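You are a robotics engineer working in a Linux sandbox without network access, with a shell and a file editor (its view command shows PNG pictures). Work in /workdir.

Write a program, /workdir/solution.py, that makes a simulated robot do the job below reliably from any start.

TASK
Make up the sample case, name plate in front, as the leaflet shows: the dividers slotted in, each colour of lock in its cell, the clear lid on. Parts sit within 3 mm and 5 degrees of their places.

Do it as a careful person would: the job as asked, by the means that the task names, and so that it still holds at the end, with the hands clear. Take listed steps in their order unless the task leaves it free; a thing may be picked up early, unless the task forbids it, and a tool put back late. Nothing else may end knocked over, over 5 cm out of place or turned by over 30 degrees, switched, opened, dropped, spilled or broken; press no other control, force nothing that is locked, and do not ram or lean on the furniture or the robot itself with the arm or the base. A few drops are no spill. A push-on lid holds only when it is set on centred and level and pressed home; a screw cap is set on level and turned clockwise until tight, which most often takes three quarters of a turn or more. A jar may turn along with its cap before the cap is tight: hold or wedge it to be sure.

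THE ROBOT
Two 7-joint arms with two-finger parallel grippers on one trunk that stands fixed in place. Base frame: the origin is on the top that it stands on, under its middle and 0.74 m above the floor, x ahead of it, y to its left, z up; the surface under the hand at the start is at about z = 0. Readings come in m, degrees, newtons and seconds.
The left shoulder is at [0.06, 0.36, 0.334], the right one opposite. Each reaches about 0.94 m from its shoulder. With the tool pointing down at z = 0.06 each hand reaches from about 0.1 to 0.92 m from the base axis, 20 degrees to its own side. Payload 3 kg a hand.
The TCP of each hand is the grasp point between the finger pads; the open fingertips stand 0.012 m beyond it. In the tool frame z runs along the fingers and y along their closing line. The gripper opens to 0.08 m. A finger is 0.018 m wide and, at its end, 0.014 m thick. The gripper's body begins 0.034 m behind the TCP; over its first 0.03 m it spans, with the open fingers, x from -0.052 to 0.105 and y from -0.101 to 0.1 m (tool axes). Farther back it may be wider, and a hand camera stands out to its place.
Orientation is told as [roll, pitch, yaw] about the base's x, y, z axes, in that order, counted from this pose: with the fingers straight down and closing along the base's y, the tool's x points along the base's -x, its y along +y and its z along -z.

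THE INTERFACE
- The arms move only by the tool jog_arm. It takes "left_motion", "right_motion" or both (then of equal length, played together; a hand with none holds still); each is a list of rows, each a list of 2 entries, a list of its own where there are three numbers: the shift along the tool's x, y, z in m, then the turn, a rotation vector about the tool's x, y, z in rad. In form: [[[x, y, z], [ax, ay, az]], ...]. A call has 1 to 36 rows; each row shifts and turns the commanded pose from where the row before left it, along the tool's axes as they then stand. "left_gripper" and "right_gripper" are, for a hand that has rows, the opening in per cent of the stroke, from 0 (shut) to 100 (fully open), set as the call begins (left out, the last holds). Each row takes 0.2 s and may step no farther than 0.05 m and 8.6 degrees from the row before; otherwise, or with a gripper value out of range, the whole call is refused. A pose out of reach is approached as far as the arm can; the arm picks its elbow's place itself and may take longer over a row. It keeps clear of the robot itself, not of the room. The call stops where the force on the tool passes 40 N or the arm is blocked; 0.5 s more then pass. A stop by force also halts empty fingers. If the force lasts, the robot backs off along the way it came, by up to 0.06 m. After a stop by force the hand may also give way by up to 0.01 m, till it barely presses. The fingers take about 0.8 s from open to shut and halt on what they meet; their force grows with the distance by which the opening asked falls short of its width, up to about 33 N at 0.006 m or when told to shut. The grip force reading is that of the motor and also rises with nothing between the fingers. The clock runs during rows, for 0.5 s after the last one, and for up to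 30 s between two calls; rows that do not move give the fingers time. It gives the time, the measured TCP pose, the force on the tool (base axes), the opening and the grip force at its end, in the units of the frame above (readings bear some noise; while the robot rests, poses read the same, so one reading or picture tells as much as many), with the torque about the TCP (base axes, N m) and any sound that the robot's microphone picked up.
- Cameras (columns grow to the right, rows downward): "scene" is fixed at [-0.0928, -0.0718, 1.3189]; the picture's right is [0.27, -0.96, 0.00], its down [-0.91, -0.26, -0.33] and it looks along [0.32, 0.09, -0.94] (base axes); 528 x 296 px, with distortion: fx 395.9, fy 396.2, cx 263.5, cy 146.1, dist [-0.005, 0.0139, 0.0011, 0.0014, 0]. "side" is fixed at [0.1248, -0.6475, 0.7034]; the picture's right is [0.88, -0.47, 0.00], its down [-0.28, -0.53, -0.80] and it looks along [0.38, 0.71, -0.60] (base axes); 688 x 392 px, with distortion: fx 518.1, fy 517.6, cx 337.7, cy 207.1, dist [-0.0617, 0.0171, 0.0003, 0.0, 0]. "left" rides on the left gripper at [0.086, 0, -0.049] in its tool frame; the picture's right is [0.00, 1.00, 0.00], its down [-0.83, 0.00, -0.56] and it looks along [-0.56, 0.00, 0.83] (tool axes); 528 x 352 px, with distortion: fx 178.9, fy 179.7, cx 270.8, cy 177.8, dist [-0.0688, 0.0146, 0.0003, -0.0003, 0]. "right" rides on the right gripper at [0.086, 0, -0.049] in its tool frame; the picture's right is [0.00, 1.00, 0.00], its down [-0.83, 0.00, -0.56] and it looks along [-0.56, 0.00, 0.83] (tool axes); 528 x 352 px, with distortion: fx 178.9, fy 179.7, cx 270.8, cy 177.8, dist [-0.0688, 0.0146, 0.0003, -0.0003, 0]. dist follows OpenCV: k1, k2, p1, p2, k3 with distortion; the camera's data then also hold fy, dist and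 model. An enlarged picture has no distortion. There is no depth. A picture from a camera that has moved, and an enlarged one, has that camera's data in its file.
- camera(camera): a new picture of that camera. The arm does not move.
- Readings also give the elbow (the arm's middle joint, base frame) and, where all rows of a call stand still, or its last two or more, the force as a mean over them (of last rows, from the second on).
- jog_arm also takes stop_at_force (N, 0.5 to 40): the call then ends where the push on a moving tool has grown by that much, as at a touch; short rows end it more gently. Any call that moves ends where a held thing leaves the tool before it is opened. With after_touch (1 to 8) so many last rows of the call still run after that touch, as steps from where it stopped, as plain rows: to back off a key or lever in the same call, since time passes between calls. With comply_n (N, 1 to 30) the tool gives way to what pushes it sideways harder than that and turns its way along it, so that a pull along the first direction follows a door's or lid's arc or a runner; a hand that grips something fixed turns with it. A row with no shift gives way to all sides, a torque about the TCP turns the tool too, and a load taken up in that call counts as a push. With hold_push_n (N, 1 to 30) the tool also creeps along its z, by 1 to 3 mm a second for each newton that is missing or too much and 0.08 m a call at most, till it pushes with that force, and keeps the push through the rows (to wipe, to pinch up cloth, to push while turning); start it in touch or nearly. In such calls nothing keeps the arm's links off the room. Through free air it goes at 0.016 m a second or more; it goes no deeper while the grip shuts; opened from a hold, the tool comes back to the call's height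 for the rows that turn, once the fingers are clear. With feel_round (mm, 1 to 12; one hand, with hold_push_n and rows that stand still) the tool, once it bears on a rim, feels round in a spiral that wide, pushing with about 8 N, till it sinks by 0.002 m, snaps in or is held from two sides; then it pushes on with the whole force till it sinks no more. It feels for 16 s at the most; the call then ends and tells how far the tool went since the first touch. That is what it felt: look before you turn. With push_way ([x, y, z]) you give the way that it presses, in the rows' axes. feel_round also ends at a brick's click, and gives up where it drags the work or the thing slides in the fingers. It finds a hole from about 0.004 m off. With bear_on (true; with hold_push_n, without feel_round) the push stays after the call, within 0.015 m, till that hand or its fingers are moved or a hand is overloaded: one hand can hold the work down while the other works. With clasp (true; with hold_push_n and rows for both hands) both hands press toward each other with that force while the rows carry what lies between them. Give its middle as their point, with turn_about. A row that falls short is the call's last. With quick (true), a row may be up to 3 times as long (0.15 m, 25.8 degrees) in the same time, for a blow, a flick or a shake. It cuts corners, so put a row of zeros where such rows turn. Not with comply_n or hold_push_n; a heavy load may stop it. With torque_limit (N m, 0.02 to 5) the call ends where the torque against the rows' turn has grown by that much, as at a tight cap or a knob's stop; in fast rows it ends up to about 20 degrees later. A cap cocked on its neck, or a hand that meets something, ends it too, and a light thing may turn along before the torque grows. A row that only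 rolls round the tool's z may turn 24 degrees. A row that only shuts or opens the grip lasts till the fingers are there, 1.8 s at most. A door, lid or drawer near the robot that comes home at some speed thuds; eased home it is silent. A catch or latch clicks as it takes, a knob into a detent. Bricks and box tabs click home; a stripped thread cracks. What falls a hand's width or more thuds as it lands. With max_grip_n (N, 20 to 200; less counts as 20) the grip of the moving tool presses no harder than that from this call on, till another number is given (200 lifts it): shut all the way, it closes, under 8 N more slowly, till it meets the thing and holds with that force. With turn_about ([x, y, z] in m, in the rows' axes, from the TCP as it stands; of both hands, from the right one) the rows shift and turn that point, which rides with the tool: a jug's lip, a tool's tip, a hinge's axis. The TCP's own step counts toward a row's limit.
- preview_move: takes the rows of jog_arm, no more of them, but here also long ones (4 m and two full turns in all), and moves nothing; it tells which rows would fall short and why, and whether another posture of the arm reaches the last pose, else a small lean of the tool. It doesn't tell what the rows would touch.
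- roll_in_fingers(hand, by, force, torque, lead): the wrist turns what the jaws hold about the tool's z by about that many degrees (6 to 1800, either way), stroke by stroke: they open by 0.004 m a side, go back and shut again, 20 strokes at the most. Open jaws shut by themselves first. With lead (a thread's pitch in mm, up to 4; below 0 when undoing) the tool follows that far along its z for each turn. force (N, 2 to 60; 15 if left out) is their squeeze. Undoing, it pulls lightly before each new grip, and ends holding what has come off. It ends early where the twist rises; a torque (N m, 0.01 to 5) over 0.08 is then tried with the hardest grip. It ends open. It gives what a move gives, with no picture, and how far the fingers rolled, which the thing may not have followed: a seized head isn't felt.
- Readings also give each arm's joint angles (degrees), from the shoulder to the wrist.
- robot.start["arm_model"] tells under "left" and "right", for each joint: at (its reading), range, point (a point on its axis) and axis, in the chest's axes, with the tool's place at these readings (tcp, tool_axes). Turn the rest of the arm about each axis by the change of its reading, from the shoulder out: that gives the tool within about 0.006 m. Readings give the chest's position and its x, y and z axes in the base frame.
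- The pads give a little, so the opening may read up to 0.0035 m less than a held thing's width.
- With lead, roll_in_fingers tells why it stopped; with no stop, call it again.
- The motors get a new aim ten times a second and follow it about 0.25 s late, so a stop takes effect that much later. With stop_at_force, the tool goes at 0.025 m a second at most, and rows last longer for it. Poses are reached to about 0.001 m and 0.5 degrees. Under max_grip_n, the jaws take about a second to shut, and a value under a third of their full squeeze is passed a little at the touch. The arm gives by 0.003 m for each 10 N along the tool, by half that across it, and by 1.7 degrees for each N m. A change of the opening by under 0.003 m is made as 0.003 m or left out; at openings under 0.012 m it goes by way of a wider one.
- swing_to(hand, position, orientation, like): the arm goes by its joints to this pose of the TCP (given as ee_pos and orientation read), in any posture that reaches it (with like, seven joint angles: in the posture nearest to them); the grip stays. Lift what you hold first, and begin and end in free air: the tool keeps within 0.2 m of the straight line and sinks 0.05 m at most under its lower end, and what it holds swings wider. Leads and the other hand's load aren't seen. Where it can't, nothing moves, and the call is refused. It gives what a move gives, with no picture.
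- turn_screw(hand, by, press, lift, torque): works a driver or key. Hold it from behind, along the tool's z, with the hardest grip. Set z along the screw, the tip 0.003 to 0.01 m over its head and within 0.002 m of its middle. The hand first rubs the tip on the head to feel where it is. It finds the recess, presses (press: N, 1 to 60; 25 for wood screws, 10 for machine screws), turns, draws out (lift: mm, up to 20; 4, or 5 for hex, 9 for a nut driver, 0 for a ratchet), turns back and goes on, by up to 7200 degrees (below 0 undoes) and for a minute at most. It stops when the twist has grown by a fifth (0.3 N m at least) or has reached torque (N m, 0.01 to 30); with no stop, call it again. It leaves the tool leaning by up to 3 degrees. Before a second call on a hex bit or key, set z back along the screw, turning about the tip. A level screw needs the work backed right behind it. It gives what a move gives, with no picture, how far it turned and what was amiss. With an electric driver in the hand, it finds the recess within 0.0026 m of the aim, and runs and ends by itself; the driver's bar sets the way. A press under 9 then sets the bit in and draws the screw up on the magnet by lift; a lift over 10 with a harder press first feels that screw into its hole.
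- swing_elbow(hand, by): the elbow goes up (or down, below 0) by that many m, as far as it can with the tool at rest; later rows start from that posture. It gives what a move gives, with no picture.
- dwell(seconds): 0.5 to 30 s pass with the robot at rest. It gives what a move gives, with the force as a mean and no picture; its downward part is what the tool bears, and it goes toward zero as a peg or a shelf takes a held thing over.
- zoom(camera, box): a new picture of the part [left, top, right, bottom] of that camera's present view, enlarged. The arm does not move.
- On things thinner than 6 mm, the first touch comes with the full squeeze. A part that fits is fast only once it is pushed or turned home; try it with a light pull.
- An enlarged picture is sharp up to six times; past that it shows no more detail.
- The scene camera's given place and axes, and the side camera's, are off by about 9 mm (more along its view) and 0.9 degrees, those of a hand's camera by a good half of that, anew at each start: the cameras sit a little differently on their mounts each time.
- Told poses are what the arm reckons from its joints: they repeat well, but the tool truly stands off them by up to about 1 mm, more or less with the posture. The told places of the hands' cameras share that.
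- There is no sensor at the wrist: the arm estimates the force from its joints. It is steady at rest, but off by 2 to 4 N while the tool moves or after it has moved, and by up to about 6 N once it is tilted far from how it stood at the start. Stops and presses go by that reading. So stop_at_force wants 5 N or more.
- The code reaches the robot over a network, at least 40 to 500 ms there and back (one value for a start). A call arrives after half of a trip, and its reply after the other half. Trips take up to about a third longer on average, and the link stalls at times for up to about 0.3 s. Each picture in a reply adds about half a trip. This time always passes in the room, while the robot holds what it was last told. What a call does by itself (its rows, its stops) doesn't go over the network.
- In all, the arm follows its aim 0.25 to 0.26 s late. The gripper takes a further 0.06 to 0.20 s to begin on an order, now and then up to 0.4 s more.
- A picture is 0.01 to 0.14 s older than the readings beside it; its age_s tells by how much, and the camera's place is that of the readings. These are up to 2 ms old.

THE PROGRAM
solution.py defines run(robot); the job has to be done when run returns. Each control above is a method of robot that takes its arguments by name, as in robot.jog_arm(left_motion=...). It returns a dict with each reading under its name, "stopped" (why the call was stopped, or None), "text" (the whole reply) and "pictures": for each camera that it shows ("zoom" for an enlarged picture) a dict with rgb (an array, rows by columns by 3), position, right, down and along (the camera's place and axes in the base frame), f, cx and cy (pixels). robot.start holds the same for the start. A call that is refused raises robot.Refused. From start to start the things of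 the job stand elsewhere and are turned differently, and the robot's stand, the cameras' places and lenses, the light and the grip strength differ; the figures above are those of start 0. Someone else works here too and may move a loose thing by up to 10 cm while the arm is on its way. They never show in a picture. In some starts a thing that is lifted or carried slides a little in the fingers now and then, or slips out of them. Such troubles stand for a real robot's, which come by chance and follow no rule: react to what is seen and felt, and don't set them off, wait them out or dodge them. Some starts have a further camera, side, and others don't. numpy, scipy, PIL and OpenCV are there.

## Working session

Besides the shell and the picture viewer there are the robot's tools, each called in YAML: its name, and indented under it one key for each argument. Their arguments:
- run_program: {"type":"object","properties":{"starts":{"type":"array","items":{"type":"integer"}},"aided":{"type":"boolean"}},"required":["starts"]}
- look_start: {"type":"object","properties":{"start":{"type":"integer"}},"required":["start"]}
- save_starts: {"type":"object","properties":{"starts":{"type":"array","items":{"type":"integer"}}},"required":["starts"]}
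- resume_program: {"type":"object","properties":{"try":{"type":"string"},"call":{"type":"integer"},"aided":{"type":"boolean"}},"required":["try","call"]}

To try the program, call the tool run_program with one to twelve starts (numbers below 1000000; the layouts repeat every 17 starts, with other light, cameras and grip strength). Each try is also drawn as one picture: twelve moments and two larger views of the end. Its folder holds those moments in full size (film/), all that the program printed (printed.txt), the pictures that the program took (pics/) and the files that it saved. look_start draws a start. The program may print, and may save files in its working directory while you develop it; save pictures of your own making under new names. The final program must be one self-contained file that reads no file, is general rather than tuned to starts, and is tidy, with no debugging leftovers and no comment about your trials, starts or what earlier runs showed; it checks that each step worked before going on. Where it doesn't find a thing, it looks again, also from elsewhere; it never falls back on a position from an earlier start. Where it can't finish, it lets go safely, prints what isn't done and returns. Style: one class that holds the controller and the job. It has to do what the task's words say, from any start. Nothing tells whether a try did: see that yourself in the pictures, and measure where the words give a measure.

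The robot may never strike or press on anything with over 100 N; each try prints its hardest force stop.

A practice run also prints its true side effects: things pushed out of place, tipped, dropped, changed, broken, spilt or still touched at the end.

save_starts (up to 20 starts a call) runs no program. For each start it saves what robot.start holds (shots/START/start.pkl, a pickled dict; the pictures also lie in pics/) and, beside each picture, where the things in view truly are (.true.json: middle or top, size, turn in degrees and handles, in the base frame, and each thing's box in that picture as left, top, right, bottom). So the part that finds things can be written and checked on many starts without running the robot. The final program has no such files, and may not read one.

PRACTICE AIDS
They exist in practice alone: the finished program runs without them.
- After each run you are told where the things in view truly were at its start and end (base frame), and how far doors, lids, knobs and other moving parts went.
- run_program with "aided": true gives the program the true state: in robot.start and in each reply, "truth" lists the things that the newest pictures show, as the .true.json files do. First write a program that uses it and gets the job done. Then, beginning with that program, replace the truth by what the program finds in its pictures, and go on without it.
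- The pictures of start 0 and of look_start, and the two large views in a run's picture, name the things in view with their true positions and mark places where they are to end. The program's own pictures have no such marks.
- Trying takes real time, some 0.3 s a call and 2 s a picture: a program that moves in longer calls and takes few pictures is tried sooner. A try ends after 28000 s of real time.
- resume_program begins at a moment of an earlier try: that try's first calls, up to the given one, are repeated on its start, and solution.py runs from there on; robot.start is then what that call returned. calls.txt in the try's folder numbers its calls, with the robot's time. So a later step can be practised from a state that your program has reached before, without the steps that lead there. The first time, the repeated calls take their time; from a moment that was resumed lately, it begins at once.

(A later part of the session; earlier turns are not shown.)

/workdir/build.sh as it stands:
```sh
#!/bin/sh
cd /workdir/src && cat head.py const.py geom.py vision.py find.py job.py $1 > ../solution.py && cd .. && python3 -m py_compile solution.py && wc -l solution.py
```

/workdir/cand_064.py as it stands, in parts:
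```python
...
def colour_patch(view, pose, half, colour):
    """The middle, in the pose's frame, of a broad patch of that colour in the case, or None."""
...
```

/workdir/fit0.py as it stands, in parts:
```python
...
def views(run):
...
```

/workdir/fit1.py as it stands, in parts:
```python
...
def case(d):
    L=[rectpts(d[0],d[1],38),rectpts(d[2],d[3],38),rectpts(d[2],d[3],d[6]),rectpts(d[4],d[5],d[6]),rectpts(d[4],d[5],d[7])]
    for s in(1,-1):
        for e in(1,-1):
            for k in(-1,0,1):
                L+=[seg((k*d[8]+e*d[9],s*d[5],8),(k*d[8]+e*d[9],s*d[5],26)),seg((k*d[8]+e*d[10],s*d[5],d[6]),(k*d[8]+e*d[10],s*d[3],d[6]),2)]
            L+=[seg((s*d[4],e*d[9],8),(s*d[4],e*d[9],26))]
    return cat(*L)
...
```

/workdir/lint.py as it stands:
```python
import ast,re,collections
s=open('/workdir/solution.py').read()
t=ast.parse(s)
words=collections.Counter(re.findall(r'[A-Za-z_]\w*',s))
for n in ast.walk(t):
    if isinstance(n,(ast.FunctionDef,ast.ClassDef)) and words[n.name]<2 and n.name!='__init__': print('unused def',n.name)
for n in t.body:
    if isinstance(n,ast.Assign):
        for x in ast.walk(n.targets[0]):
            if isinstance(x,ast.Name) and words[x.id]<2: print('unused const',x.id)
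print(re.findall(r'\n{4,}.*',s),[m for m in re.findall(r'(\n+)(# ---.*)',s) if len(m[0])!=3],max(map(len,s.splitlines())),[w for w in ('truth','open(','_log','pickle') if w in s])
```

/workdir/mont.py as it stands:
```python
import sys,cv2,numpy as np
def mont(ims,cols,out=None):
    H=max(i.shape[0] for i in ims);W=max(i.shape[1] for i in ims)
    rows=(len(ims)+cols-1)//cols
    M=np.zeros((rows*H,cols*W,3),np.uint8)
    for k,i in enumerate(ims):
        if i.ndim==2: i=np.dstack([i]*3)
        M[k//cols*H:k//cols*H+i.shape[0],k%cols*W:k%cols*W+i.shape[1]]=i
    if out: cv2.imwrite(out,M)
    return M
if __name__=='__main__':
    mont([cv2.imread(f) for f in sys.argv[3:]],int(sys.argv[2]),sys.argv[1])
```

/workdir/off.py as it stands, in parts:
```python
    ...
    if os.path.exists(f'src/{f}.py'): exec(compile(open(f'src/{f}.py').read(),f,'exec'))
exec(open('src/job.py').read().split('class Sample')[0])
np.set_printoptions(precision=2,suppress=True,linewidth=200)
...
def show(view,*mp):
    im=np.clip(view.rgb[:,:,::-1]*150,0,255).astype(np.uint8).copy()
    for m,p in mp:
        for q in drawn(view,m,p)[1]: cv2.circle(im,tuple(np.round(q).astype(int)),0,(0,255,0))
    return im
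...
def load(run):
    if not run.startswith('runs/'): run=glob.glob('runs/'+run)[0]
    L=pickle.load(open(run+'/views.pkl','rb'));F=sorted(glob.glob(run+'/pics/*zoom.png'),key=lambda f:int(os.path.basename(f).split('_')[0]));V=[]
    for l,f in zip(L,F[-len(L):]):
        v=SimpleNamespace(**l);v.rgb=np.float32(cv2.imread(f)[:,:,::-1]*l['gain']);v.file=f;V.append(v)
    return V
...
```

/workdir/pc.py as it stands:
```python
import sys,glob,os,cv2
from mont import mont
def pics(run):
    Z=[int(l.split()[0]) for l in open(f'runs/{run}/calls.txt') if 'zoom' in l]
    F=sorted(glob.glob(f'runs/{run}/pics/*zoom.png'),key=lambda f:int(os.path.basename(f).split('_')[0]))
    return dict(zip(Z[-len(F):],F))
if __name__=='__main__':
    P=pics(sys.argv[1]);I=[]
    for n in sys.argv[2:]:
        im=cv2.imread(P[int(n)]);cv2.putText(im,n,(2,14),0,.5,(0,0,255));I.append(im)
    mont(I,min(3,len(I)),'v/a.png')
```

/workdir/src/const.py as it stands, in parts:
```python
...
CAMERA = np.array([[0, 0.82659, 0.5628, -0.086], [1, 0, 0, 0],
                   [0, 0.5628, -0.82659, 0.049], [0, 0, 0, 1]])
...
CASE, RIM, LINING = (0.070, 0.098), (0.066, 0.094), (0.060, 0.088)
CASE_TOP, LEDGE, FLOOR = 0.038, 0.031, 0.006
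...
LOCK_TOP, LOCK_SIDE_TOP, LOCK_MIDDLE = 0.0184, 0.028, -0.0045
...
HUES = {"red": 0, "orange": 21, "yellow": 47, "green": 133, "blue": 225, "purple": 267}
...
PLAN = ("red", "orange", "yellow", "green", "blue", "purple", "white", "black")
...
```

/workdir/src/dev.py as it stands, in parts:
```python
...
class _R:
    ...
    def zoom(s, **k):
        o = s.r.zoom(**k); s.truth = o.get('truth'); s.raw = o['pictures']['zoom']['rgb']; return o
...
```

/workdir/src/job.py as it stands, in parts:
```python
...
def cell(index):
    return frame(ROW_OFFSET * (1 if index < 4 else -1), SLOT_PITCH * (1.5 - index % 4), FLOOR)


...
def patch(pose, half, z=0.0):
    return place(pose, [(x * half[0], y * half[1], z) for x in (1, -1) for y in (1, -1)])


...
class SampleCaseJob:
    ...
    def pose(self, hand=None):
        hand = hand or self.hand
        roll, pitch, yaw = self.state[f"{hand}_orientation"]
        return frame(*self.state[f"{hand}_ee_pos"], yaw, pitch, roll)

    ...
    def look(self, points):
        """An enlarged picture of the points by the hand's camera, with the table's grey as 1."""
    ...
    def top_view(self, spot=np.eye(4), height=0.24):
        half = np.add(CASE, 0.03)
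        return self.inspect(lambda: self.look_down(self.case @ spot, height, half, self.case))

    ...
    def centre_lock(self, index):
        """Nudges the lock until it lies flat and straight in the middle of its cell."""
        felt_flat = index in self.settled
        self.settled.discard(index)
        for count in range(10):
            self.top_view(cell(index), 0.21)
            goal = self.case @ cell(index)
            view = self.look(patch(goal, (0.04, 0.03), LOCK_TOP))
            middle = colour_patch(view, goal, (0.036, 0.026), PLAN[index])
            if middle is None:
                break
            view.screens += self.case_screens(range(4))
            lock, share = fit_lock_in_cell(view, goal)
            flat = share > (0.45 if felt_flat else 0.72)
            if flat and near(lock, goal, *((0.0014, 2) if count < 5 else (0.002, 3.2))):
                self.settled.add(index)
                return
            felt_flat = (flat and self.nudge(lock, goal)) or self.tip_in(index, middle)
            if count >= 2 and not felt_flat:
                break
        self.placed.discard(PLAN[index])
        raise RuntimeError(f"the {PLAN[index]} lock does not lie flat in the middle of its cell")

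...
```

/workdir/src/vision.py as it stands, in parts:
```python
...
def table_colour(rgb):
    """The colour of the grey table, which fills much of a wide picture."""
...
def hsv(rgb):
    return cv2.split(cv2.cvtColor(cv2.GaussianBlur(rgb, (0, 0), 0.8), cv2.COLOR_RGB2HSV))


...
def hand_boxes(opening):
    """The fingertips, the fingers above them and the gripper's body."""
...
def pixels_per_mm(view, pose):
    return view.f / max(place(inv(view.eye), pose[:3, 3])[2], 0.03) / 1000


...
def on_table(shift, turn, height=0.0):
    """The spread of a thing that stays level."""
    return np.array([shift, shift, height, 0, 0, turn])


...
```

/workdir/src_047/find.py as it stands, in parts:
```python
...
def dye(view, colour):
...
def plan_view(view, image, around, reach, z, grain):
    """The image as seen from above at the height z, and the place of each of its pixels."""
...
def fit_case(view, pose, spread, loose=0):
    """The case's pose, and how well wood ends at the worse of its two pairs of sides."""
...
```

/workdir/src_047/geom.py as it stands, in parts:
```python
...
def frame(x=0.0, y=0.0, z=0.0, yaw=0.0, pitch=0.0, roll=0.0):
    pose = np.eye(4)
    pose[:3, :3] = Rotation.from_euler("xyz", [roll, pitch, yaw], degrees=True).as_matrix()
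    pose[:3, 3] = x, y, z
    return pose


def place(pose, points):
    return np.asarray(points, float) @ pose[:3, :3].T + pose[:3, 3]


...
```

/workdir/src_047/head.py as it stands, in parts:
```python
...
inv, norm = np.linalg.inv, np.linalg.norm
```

```bash
cd /workdir && cat > t54.py <<'E'
exec(open('off.py').read().split("if __name__")[0])
from multiprocessing import Pool
import json
from pc import pics
def depths(view,pose,half,colour,mode):
    red,_,blue=cv2.split(cv2.blur(view.rgb,(5,5)));_,s,v=hsv(view.rgb)
    neutral=(blue>.92*red)&(s<.4)
    lim={'old':.62,'.72':.72,'.8':.8,'open':.62}[mode]
    if mode=='open':
        size=int(pixels_per_mm(view,pose)*20)+1
        vo=cv2.morphologyEx(v,cv2.MORPH_OPEN,np.ones((size,size)));grey=neutral&(vo<.62)&(v<.8)
    else: grey=neutral&(v<lim)
    plan,points=plan_view(view,np.float32(grey),pose[:2,3],norm(half),FLOOR+LOCK_TOP,.001)
    points=place(inv(pose),points);inside=(abs(points[...,:2])<half).all(2)
    d=cv2.distanceTransform(np.uint8((plan>.3)&inside),cv2.DIST_L2,3)
    own=(abs(points[...,:2]-cell(7)[:2,3])<(.03,.016)).all(2)
    return d[own].max(),d[~own].max()
M=('old','.72','.8','open')
def one(run):
    out=[];L=pickle.load(open(run+'/views.pkl','rb'))
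    F=sorted(glob.glob(run+'/pics/*zoom.png'),key=lambda f:int(os.path.basename(f).split('_')[0]))
    if len(F)<len(L): return out
    for i,(l,f) in enumerate(zip(L,F[-len(L):])):
        if 'top_view' not in l['tag'] or 'gain' not in l or i+1>=len(L) or not L[i+1]['tag'].startswith('centre_lock'): continue
        v=SimpleNamespace(**l);v.rgb=np.float32(cv2.imread(f)[:,:,::-1]*l['gain'])
        out.append((run,i,[depths(v,L[i+1]['case'],RIM,'black',m) for m in M]))
    return out
runs=sorted(os.path.dirname(p) for p in glob.glob('runs/03[16]*/views.pkl')+glob.glob('runs/028*/views.pkl'))
R=sum(Pool(2).map(one,runs),[]);pickle.dump(R,open('t54.pkl','wb'));A=np.array([r[2] for r in R]);print(A.shape)
there=A[:,0,0]>6
for j,m in enumerate(M):
    print(m,'own',np.quantile(A[there,j,0],[0,.02,.1,.5]),'empty',np.quantile(A[~there,j,0],[.5,.9,1]),'else',np.quantile(A[:,j,1],[.5,.9,.98,1]),(A[:,j,1]>6).mean())
P=pics('065_start146');ld=lambda n: cv2.imread(P[n])[...,::-1].astype(np.float32);W=table_colour(ld(min(P)))
for n in (462,463,467,469,494,496):
    rgb=np.float32(ld(n)/W);_,s,v=hsv(rgb);rgb=np.float32(rgb/np.median(rgb[(s<.1)&(v>.5)],0));p=json.load(open(P[n][:-3]+'json'))
    eye=np.eye(4);eye[:3,:3]=np.array([p['right'],p['down'],p['along']]).T;eye[:3,3]=p['position']
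    V=SimpleNamespace(rgb=rgb,eye=eye,hand=eye@inv(CAMERA),f=p['f'],centre=np.array([p['cx'],p['cy']]));V.screens=[(V.hand,hand_boxes(0))]
    c=fit_case(V,frame(.236,-.066,0,-13),on_table(.015,3,.01))[0]
    print(n,np.array([depths(V,c,RIM,'black',m) for m in M]).ravel(), hsv(rgb)[2][160:185,250:280].max() if n==463 else '')
E
time python3 t54.py
```

```text
(566, 4, 2)
old own [ 7.64 10.38 11.46 12.41] empty [0. 0. 0.] else [2.32 5.87 6.85 7.39] 0.10070671378091872
.72 own [10.54 11.33 11.46 12.41] empty [0.   0.   0.95] else [2.87 6.02 7.1  7.51] 0.10600706713780919
.8 own [10.54 11.33 11.46 12.41] empty [0.   0.   0.95] else [2.87 6.29 7.1  7.64] 0.10954063604240283
open own [10.54 11.33 11.46 12.41] empty [0.   0.   0.95] else [2.87 6.29 7.1  7.64] 0.10954063604240283
462 [ 5.06  5.73 14.2   5.73 14.2   6.02 14.2   6.02] 
463 [ 5.06  2.32 12.41  4.65 12.41  4.78 12.41  4.78] 0.6675854
467 [10.67  2.87 14.32  2.87 14.32  3.69 14.32  3.69] 
469 [ 5.06  3.82 13.78  4.78 13.78  4.78 13.78  4.78] 
494 [10.92  2.87 14.32  2.87 14.32  3.82 14.32  3.82] 
496 [ 5.73  3.82 13.78  3.82 13.78  3.82 13.78  3.82] 
real	2m17.932s
user	3m25.543s
sys	0m22.596s
```

```bash
cd /workdir && cat > t55.py <<'E'
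exec(open('off.py').read().split("if __name__")[0])
from multiprocessing import Pool
def depths(view,pose,half):
    red,_,blue=cv2.split(cv2.blur(view.rgb,(5,5)));_,s,v=hsv(view.rgb)
    neutral=(blue>.92*red)&(s<.4);o=[]
    for lim in (.62,.8):
        plan,points=plan_view(view,np.float32(neutral&(v>lim)),pose[:2,3],norm(half),FLOOR+LOCK_TOP,.001)
        points=place(inv(pose),points);inside=(abs(points[...,:2])<half).all(2)
        d=cv2.distanceTransform(np.uint8((plan>.3)&inside),cv2.DIST_L2,3)
        own=(abs(points[...,:2]-cell(6)[:2,3])<(.03,.016)).all(2);o.append((d[own].max(),d[~own].max()))
    return o
def one(run):
    out=[];L=pickle.load(open(run+'/views.pkl','rb'))
    F=sorted(glob.glob(run+'/pics/*zoom.png'),key=lambda f:int(os.path.basename(f).split('_')[0]))
    if len(F)<len(L): return out
    for i,(l,f) in enumerate(zip(L,F[-len(L):])):
        if 'top_view' not in l['tag'] or 'gain' not in l or i+1>=len(L) or not L[i+1]['tag'].startswith('centre_lock'): continue
        v=SimpleNamespace(**l);v.rgb=np.float32(cv2.imread(f)[:,:,::-1]*l['gain'])
        out.append(depths(v,L[i+1]['case'],RIM))
    return out
runs=sorted(os.path.dirname(p) for p in glob.glob('runs/03[16]*/views.pkl')+glob.glob('runs/028*/views.pkl'))
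A=np.array(sum(Pool(2).map(one,runs),[]));there=A[:,0,0]>6;print(there.sum())
for j in (0,1):
    print(j,'own',np.quantile(A[there,j,0],[0,.02,.1,.5]),'empty',np.quantile(A[~there,j,0],[.5,.9,1]),'else',np.quantile(A[:,j,1],[.5,.9,.98,1]))
E
python3 t55.py; cat src/exp.py; grep -n "def colour_patch" -A 12 src/find.py src/vision.py
```

```text
315
0 own [10.38 10.51 10.92 11.46] empty [1.91 1.91 3.82] else [2.87 3.69 5.6  7.64]
1 own [ 9.96 10.51 10.51 10.92] empty [1.91 1.91 2.32] else [2.32 2.87 3.82 6.97]

_ONLY = 'divider'; _DONE = set()
_ins = SampleCaseJob.insert_divider; _dropped = set()
def _insert(j, half, held, goal):
    k = half, round(goal[1, 3], 3)
    if k not in _dropped:
        _dropped.add(k); rng = np.random.default_rng(int(abs(j.case[0, 3]) * 1e7))
        goal = j.choose([goal, goal @ frame(yaw=180)], lambda way: [j.case @ way @ inv(held)])
        P = straight(j.pose(), j.case @ level(goal @ inv(held), CRUISE), .005); u = rng.uniform()
        j.travel(P[int(u * len(P))] @ frame(roll=rng.uniform(-10, 10))); j.release(.02); _log('DROP', k, round(u, 2))
        raise RuntimeError(f'practice drop {u:.2f}')
    return _ins(j, half, held, goal)
SampleCaseJob.insert_divider = _insert
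src/find.py:100:def colour_patch(view, pose, half, colour):
src/find.py-101-    """The middle, in the pose's frame, of a broad patch of that colour in the case, or None."""
src/find.py-102-    red, _, blue = cv2.split(cv2.blur(view.rgb, (5, 5)))
src/find.py-103-    _, saturation, value = hsv(view.rgb)
src/find.py-104-    grey = (blue > 0.92 * red) & (saturation < 0.4) & ((value > 0.62) == (colour == "white"))
src/find.py-105-    shade = dye(view, colour) if colour in HUES else np.float32(grey)
src/find.py-106-    plan, points = plan_view(view, shade, pose[:2, 3], norm(half), FLOOR + LOCK_TOP, 0.001)
src/find.py-107-    points = place(inv(pose), points)
src/find.py-108-    inside = (abs(points[..., :2]) < half).all(2)
src/find.py-109-    depth = cv2.distanceTransform(np.uint8((plan > 0.3) & inside), cv2.DIST_L2, 3)
src/find.py-110-    return points[depth > 0.7 * depth.max()].mean(0) if depth.max() > 6 else None
src/find.py-111-
src/find.py-112-
```

```bash
cd /workdir && python3 - <<'E'
p='src/find.py';s=open(p).read()
s=s.replace('((value > 0.62) == (colour == "white"))','((value > 0.8) == (colour == "white"))')
s=s.replace('    shade = dye(view, colour) if colour in HUES else np.float32(grey)\n','    shade, least = (dye(view, colour), 6) if colour in HUES else (np.float32(grey), 8)\n')
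s=s.replace('.mean(0) if depth.max() > 6 else None','.mean(0) if depth.max() > least else None')
open(p,'w').write(s)
open('src/exp3.py','w').write("\n_ONLY = 'black|lid'; _DONE = set(PLAN); _TAKEN = {'black': frame(.446, .089, .0175, 5)}; _SET = {'hand': 'left'}\n")
E
./build.sh "dev.py exp3.py"
```

```text
1827 solution.py
```

resume_program:
  try: "065_start146"
  call: 461
  aided: true

```text
start 146: the program ran to its end; ended at 1266 s after 185 calls; force stops 0; side effects: none; picture: runs/066_start146/film.png
truly, at the start (base frame, m): sample case middle [0.236, -0.065, 0.019], turned -103.0 degrees; long divider middle [0.375, 0.194, 0.017], turned -107.0 degrees; short divider middle [0.283, 0.223, 0.017], turned -107.0 degrees; short divider middle [0.314, 0.213, 0.017], turned -107.0 degrees; short divider middle [0.345, 0.204, 0.017], turned -107.0 degrees; red sample lock middle [0.442, -0.021, 0.009], turned -81.0 degrees; orange sample lock middle [0.386, -0.07, 0.009], turned -92.0 degrees; yellow sample lock middle [0.488, -0.177, 0.009], turned -85.0 degrees; green sample lock middle [0.301, 0.102, 0.009], turned -103.0 degrees; blue sample lock middle [0.381, -0.191, 0.009], turned -101.0 degrees; purple sample lock middle [0.451, -0.119, 0.009], turned -96.0 degrees; white sample lock middle [0.371, 0.012, 0.009], turned -82.0 degrees; black sample lock middle [0.446, 0.089, 0.009], turned -85.0 degrees; clear case lid middle [0.122, 0.178, 0.012], turned -114.0 degrees; sample leaflet middle [0.591, 0.068, 0.133], turned -89.0 degrees; lock leaflet middle [0.589, -0.42, 0.133], turned -90.0 degrees
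truly, at the end (base frame, m): sample case middle [0.229, -0.066, 0.019], turned -106.0 degrees; long divider middle [0.23, -0.067, 0.018], turned -106.0 degrees; short divider middle [0.241, -0.023, 0.018], turned 164.0 degrees; short divider middle [0.229, -0.066, 0.018], turned 164.0 degrees; short divider middle [0.217, -0.109, 0.018], turned -15.0 degrees; red sample lock middle [0.278, -0.011, 0.015], turned -106.0 degrees; orange sample lock middle [0.265, -0.053, 0.015], turned -105.0 degrees; yellow sample lock middle [0.252, -0.096, 0.015], turned -106.0 degrees; green sample lock middle [0.241, -0.139, 0.015], turned -105.0 degrees; blue sample lock middle [0.217, 0.006, 0.015], turned -106.0 degrees; purple sample lock middle [0.206, -0.036, 0.015], turned -106.0 degrees; white sample lock middle [0.194, -0.08, 0.015], turned -106.0 degrees; black sample lock middle [0.181, -0.123, 0.015], turned -105.0 degrees; clear case lid middle [0.229, -0.067, 0.042], turned -105.0 degrees; large plunger middle [0.44, -0.511, 0.023], turned -90.0 degrees; large spring middle [0.38, -0.467, 0.021], turned -90.0 degrees
lay in the black lock: the black lock does not lie flat in the middle of its cell
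The case is made up.
13 worst mm 1.7 deg 1 tilt 0
```

```bash
cd /workdir; sed -n '/STEP look over/,/STEP lay in the black/p' runs/066_start146/dev.txt | cut -c1-230
```

```text
[13 t982] STEP look over the table True
[14 t1012] fit refit_case<inspect<top_view le case [-0.   0.4 -0.6 -0.  -0.  -0. ] 1.00 err [ 0.5 -0.3  0.1] 0.1 tilt 0
[15 t1012] colour_patch False
[15 t1012] TROUBLE the black lock does not lie flat in the middle of its cell right 
[16 t1020] fit refit_case<inspect<top_view le case [-0.2 -0.  -0.6 -0.  -0.   0. ] 0.97 err [ 0.9 -0.5  0.1] 0.2 tilt 0
[16 t1020] colour_patch [-27.2 -67.1]
[17 t1026] fit refit_case<inspect<top_view le case [-0.   0.3 -0.9 -0.  -0.   0. ] 0.98 err [ 0.3 -0.2  0.1] 0.1 tilt 0
[17 t1026] colour_patch [-26.7 -66. ]
[17 t1040] STOP follow<move<feel stopped in row 10 (left hand): the force on the tool changed by as much as was asked; the commanded pose now l [0.1956, -0.1245, 0.0495] [1.2, 1.6, 1.8] 0.0414
[17 t1044] STOP follow<move<feel stopped in row 3 (left hand): the force on the tool changed by as much as was asked; the commanded pose now li [0.1952, -0.1249, 0.0494] [1.2, 2.8, -0.2] 0.0414
[17 t1047] feel pinch<fish_out<lay_lock 6.4 [ 0.3  0.5  6.4 -0.1 -0.1 -0. ] [0.5, 2.7, -0.2]
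[17 t1049] pinch left 0.0
[17 t1052] STOP follow<move<feel stopped in row 10 (left hand): the force on the tool changed by as much as was asked; the commanded pose now l [0.1946, -0.1253, 0.0492] [0.6, 2.3, 0.8] 0.0261
[17 t1056] STOP follow<move<feel stopped in row 3 (left hand): the force on the tool changed by as much as was asked; the commanded pose now li [0.1949, -0.125, 0.0492] [0.8, 1.9, -1.1] 0.0261
[17 t1059] feel pinch<fish_out<lay_lock 6.3 [-0.5 -0.6  6.3 -0.1  0.2 -0. ] [0.6, 1.7, -1.3]
[17 t1061] pinch left 0.0
[18 t1065] fit refit_case<inspect<top_view le case [-0.2  0.2 -0.6 -0.  -0.  -0.1] 0.98 err [ 0.4 -0.2 -0.2] 0.2 tilt 0
[19 t1065] colour_patch [-1.7  2.1]
[19 t1065] cell [ 9.1  2.3 -8.8] 0.44 bla err [ 1.   1.4 -8. ] -8.7 tilt 30
[19 t1070] feel brush<tip_in<centre_lock -0.3 [ 0.4  0.3 -0.3 -0.1 -0.1  0.2] [1.6, 1.3, -0.1]
[19 t1082] feel slide<tip_in<centre_lock 0.2 [-0.3  0.4  0.2 -0.  -0.1 -0.3] [0.9, 0.7, -0.3]
[19 t1088] slide [-0.  0.  0.  0.  0.  0.]
[20 t1091] fit refit_case<inspect<top_view le case [-0.3  0.2 -0.7 -0.  -0.  -0. ] 0.98 err [ 0.3 -0.5 -0.4] 0.4 tilt 0
[21 t1094] find_case [228.9 -66.8 -15.6] 1.00
[22 t1098] fit refit_case<inspect<top_view le case [-0.2  0.2 -0.6 -0.  -0.  -0. ] 0.99 err [ 0.4 -0.5 -0.5] 0.5 tilt 0
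[23 t1098] colour_patch [-6.1  0.8]
[23 t1098] cell [3.1 0.8 0.4] 0.80 bla err [-0.  0. -0.] -0.2 tilt 0
[23 t1106] feel slide<nudge<centre_lock 0.3 [ 0.1  0.2  0.3 -0.  -0.1 -0.1] [0.0, 1.6, -1.2]
[23 t1112] slide [-3.1 -0.8  0.  -0.   0.  -0.4]
[24 t1115] fit refit_case<inspect<top_view le case [-0.2  0.2 -0.7 -0.  -0.  -0. ] 0.98 err [ 0.1 -0.5 -0.2] 0.4 tilt 0
[25 t1115] colour_patch [-9.5 -0.1]
[25 t1115] cell [-0.4 -0.3  0.1] 0.77 bla err [ 0. -0. -0.] -0.5 tilt 0
[25 t1115] STEP lay in the black lock True
```

```bash
cd /workdir && cat > t56.py <<'E'
exec(open('off.py').read().split("if __name__")[0])
V=load('066_start146');I=[]
for i in (15,19,23):
    v=V[i];red,_,blue=cv2.split(cv2.blur(v.rgb,(5,5)));_,s,val=hsv(v.rgb)
    g=(blue>.92*red)&(s<.4)&(val<.8)
    I+=[show(v),np.uint8(np.dstack([g*255]*3)),cv2.applyColorMap(np.uint8(np.clip((blue/red-.5)/.6,0,1)*255),cv2.COLORMAP_JET)]
    print(i,v.side,v.gain*100)
    for y in range(90,290,25): print(y,np.round(blue[y,200:340:20]/red[y,200:340:20],2),val[y,200:340:20])
mont(I,3,'v/a.png')
E
python3 t56.py
```

```text
15 right [0.73 0.82 0.93]
90 [0.62 0.61 0.61 0.62 0.63 0.63 0.63] [0.36 0.37 0.38 0.41 0.42 0.44 0.44]
115 [1.02 1.08 1.07 1.08 1.06 1.01 0.49] [0.27 0.32 0.33 0.34 0.29 0.22 0.28]
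140 [1.11 1.09 1.07 1.07 1.06 1.06 1.06] [0.89 0.89 0.86 0.87 0.86 0.79 0.62]
165 [1.11 1.06 1.02 1.07 1.07 1.06 1.08] [0.89 0.69 0.05 0.87 0.84 0.79 0.64]
190 [1.11 1.08 1.24 1.08 1.07 1.08 1.09] [0.85 0.79 0.05 0.86 0.84 0.8  0.62]
215 [1.12 1.1  1.09 1.08 1.08 1.08 1.1 ] [0.87 0.86 0.88 0.86 0.85 0.78 0.61]
240 [1.26 1.35 1.36 1.37 1.39 1.33 0.98] [0.51 0.71 0.75 0.74 0.7  0.52 0.28]
265 [0.62 0.57 0.7  0.54 0.61 0.64 0.68] [0.36 0.38 0.39 0.4  0.41 0.43 0.47]
19 left [0.73 0.78 0.85]
90 [0.69 0.75 0.78 0.79 0.79 0.79 0.75] [0.34 0.4  0.41 0.42 0.42 0.43 0.41]
115 [0.72 0.78 0.74 0.73 0.74 0.76 0.77] [0.33 0.41 0.28 0.2  0.18 0.39 0.37]
140 [0.69 0.84 0.99 0.98 1.01 1.04 0.78] [0.43 0.17 0.51 0.5  0.51 0.49 0.42]
165 [0.62 1.02 0.99 0.99 0.99 1.01 1.09] [0.36 0.24 0.62 0.63 0.62 0.63 0.25]
190 [0.6  1.04 1.   1.01 1.   1.01 1.19] [0.33 0.32 0.64 0.39 0.65 0.64 0.35]
215 [0.62 1.07 1.01 0.99 0.99 1.03 1.08] [0.3  0.31 0.64 0.58 0.56 0.64 0.24]
240 [0.61 1.03 1.06 1.06 1.06 1.09 0.92] [0.3  0.23 0.61 0.61 0.61 0.55 0.28]
265 [0.58 0.74 1.01 1.01 1.   1.04 0.72] [0.4  0.32 0.58 0.26 0.27 0.13 0.4 ]
23 left [0.63 0.66 0.72]
90 [0.69 0.76 0.8  0.85 0.85 0.77 0.78] [0.33 0.39 0.32 0.28 0.27 0.39 0.36]
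115 [0.72 0.75 1.06 1.06 1.07 1.07 0.78] [0.33 0.15 0.48 0.48 0.49 0.46 0.33]
140 [0.67 1.04 1.12 1.12 1.13 1.14 0.92] [0.38 0.24 0.47 0.47 0.49 0.5  0.21]
165 [0.66 1.06 1.15 1.14 1.14 1.15 0.88] [0.36 0.26 0.47 0.48 0.48 0.49 0.23]
190 [0.67 1.06 1.15 1.13 1.15 1.15 0.82] [0.35 0.23 0.47 0.36 0.33 0.47 0.3 ]
215 [0.71 0.84 1.13 0.79 0.62 1.12 0.66] [0.37 0.21 0.42 0.23 0.18 0.4  0.33]
240 [0.71 0.69 0.97 1.   1.   0.92 0.8 ] [0.38 0.36 0.27 0.28 0.27 0.26 0.38]
265 [0.65 0.74 0.99 0.81 0.61 0.78 0.72] [0.49 0.49 0.35 0.28 0.2  0.35 0.45]
```

View /workdir/v/a.png

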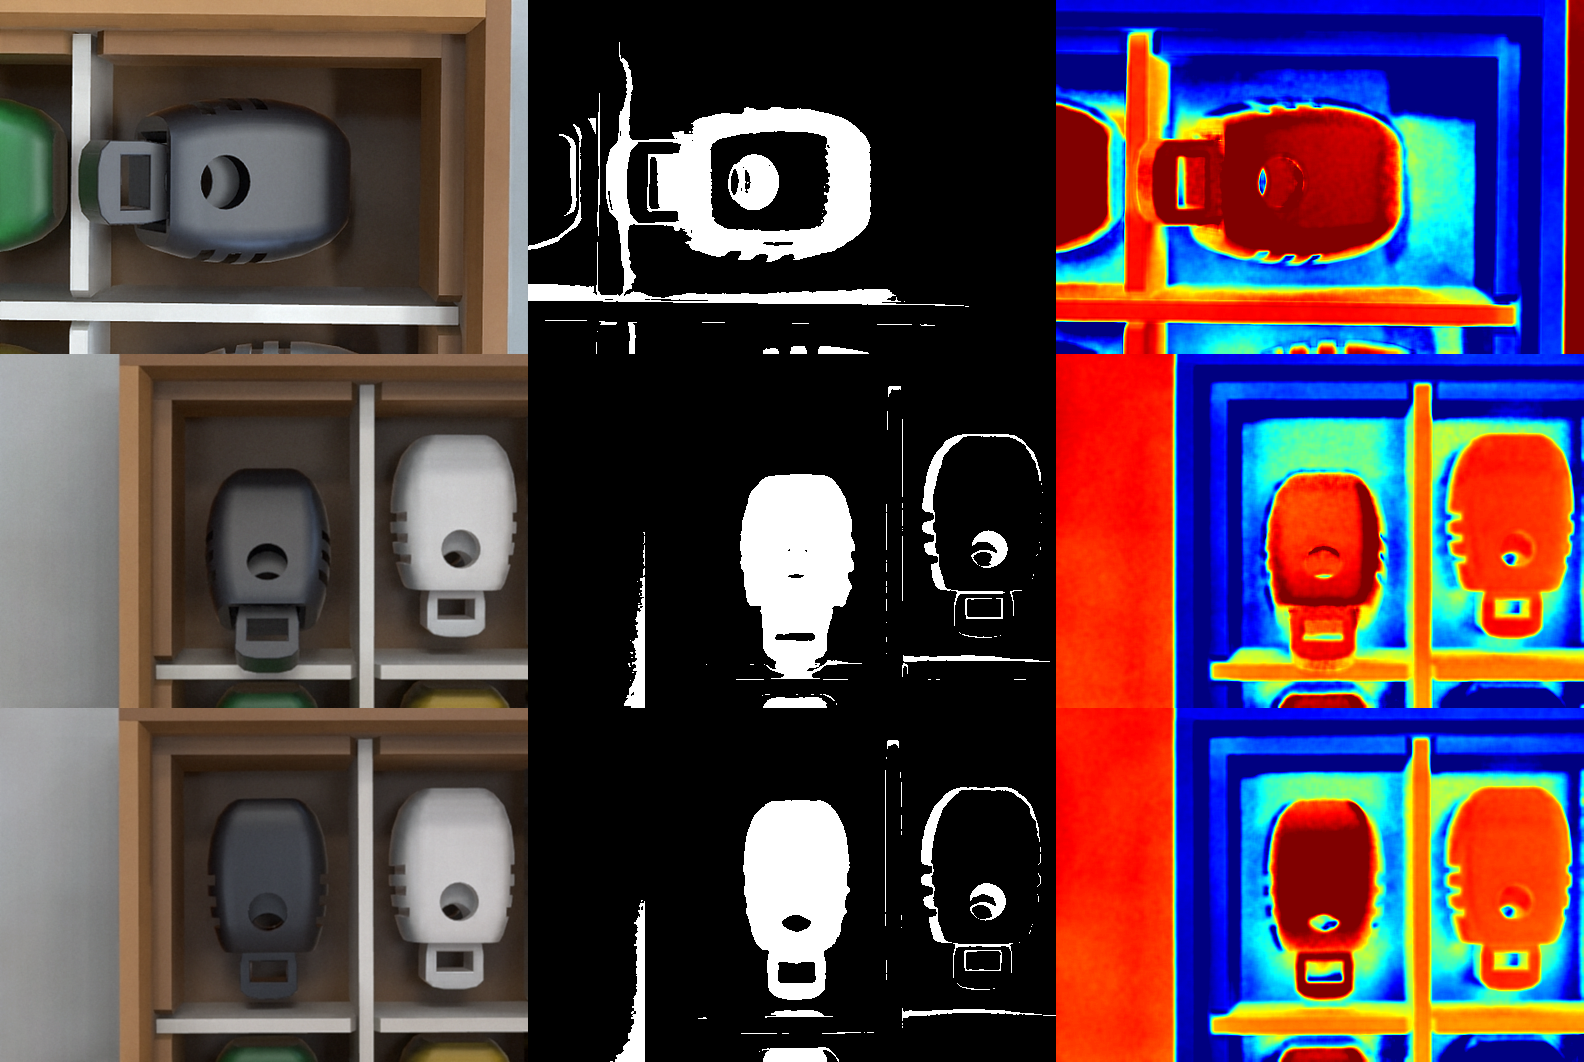

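```bash
cd /workdir && python3 - <<'E'
p='src/job.py';s=open(p).read()
old='''            self.top_view(cell(index), 0.21)
            goal = self.case @ cell(index)
            view = self.look(patch(goal, (0.04, 0.03), LOCK_TOP))
            middle = colour_patch(view, goal, (0.036, 0.026), PLAN[index])
            if middle is None:
                break
'''
new='''            overview = self.top_view(cell(index), 0.21)
            goal = self.case @ cell(index)
            middle = colour_patch(overview, goal, (0.036, 0.026), PLAN[index])
            if middle is None:
                break
            view = self.look(patch(goal, (0.04, 0.03), LOCK_TOP))
'''
assert old in s
open(p,'w').write(s.replace(old,new))
E
cat > t57.py <<'E'
exec(open('off.py').read().split("if __name__")[0])
from multiprocessing import Pool
import cand_064 as O
def one(run):
    out=[];L=pickle.load(open(run+'/views.pkl','rb'))
    F=sorted(glob.glob(run+'/pics/*zoom.png'),key=lambda f:int(os.path.basename(f).split('_')[0]))
    if len(F)<len(L): return out
    F=F[-len(L):]
    def V(i):
        v=SimpleNamespace(**L[i]);v.rgb=np.float32(cv2.imread(F[i])[:,:,::-1]*L[i]['gain']);return v
    for i,l in enumerate(L):
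        if not l['tag'].startswith('centre_lock') or 'gain' not in l: continue
        v=V(i);e=place(inv(v.case),v.eye[:3,3]);k=int(np.argmin([norm(cell(j)[:2,3]-e[:2]) for j in range(8)]));g=v.case@cell(k)
        a=O.colour_patch(v,g,(.036,.026),PLAN[k]);b=colour_patch(V(i-1),g,(.036,.026),PLAN[k])
        out.append((run,i,k,a,b))
    return out
runs=sorted(os.path.dirname(p) for g in ('03[16]*','028*','05*','06*') for p in glob.glob(f'runs/{g}/views.pkl'))
R=sum(Pool(2).map(one,runs),[]);print(len(R))
print([(r[:3],r[3] is None,r[4] is None) for r in R if r[3] is None or r[4] is None])
for k in range(8):
    d=np.array([norm((r[3]-r[4])[:2])*1000 for r in R if r[2]==k and r[3] is not None and r[4] is not None]);print(PLAN[k],len(d),np.quantile(d,[.5,.9,1]))
E
python3 t57.py; ./build.sh "dev.py exp3.py"
```

```text
662
[(('runs/066_start146', 15, 7), True, False), (('runs/066_start146', 19, 7), True, False)]
red 79 [0.47 1.76 2.07]
orange 75 [0.28 1.42 2.63]
yellow 86 [0.25 0.4  0.73]
green 77 [0.19 0.39 1.77]
blue 83 [0.22 0.45 5.35]
purple 83 [0.35 0.59 2.02]
white 80 [0.28 0.64 2.11]
black 97 [0.54 2.17 6.73]
1827 solution.py
```

resume_program:
  try: "065_start146"
  call: 461
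  aided: true

```text
start 146: the program ran to its end; ended at 1230 s after 165 calls; force stops 0; side effects: none; picture: runs/067_start146/film.png
truly, at the start (base frame, m): sample case middle [0.236, -0.065, 0.019], turned -103.0 degrees; long divider middle [0.375, 0.194, 0.017], turned -107.0 degrees; short divider middle [0.283, 0.223, 0.017], turned -107.0 degrees; short divider middle [0.314, 0.213, 0.017], turned -107.0 degrees; short divider middle [0.345, 0.204, 0.017], turned -107.0 degrees; red sample lock middle [0.442, -0.021, 0.009], turned -81.0 degrees; orange sample lock middle [0.386, -0.07, 0.009], turned -92.0 degrees; yellow sample lock middle [0.488, -0.177, 0.009], turned -85.0 degrees; green sample lock middle [0.301, 0.102, 0.009], turned -103.0 degrees; blue sample lock middle [0.381, -0.191, 0.009], turned -101.0 degrees; purple sample lock middle [0.451, -0.119, 0.009], turned -96.0 degrees; white sample lock middle [0.371, 0.012, 0.009], turned -82.0 degrees; black sample lock middle [0.446, 0.089, 0.009], turned -85.0 degrees; clear case lid middle [0.122, 0.178, 0.012], turned -114.0 degrees; sample leaflet middle [0.591, 0.068, 0.133], turned -89.0 degrees; lock leaflet middle [0.589, -0.42, 0.133], turned -90.0 degrees
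truly, at the end (base frame, m): sample case middle [0.23, -0.066, 0.019], turned -105.0 degrees; long divider middle [0.23, -0.066, 0.018], turned -105.0 degrees; short divider middle [0.242, -0.023, 0.018], turned 165.0 degrees; short divider middle [0.23, -0.066, 0.018], turned 165.0 degrees; short divider middle [0.218, -0.109, 0.018], turned -15.0 degrees; red sample lock middle [0.278, -0.01, 0.015], turned -105.0 degrees; orange sample lock middle [0.266, -0.053, 0.015], turned -104.0 degrees; yellow sample lock middle [0.253, -0.095, 0.015], turned -105.0 degrees; green sample lock middle [0.242, -0.139, 0.015], turned -104.0 degrees; blue sample lock middle [0.218, 0.006, 0.015], turned -106.0 degrees; purple sample lock middle [0.207, -0.036, 0.015], turned -105.0 degrees; white sample lock middle [0.195, -0.08, 0.015], turned -105.0 degrees; black sample lock middle [0.183, -0.123, 0.015], turned -105.0 degrees; clear case lid middle [0.229, -0.066, 0.042], turned -105.0 degrees; large plunger middle [0.44, -0.511, 0.023], turned -90.0 degrees; large spring middle [0.38, -0.467, 0.021], turned -90.0 degrees
The case is made up.
13 worst mm 1.6 deg 1 tilt 0
```

```bash
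cd /workdir && ./build.sh && python3 lint.py && cp solution.py cand_068.py && diff cand_064.py solution.py
```

```text
1725 solution.py
[] [] 100 []
582,583c582,583
<     grey = (blue > 0.92 * red) & (saturation < 0.4) & ((value > 0.62) == (colour == "white"))
<     shade = dye(view, colour) if colour in HUES else np.float32(grey)
---
>     grey = (blue > 0.92 * red) & (saturation < 0.4) & ((value > 0.8) == (colour == "white"))
>     shade, least = (dye(view, colour), 6) if colour in HUES else (np.float32(grey), 8)
588c588
<     return points[depth > 0.7 * depth.max()].mean(0) if depth.max() > 6 else None
---
>     return points[depth > 0.7 * depth.max()].mean(0) if depth.max() > least else None
1562c1562
<             self.top_view(cell(index), 0.21)
---
>             overview = self.top_view(cell(index), 0.21)
1564,1565c1564
<             view = self.look(patch(goal, (0.04, 0.03), LOCK_TOP))
<             middle = colour_patch(view, goal, (0.036, 0.026), PLAN[index])
---
>             middle = colour_patch(overview, goal, (0.036, 0.026), PLAN[index])
1567a1567
>             view = self.look(patch(goal, (0.04, 0.03), LOCK_TOP))
```

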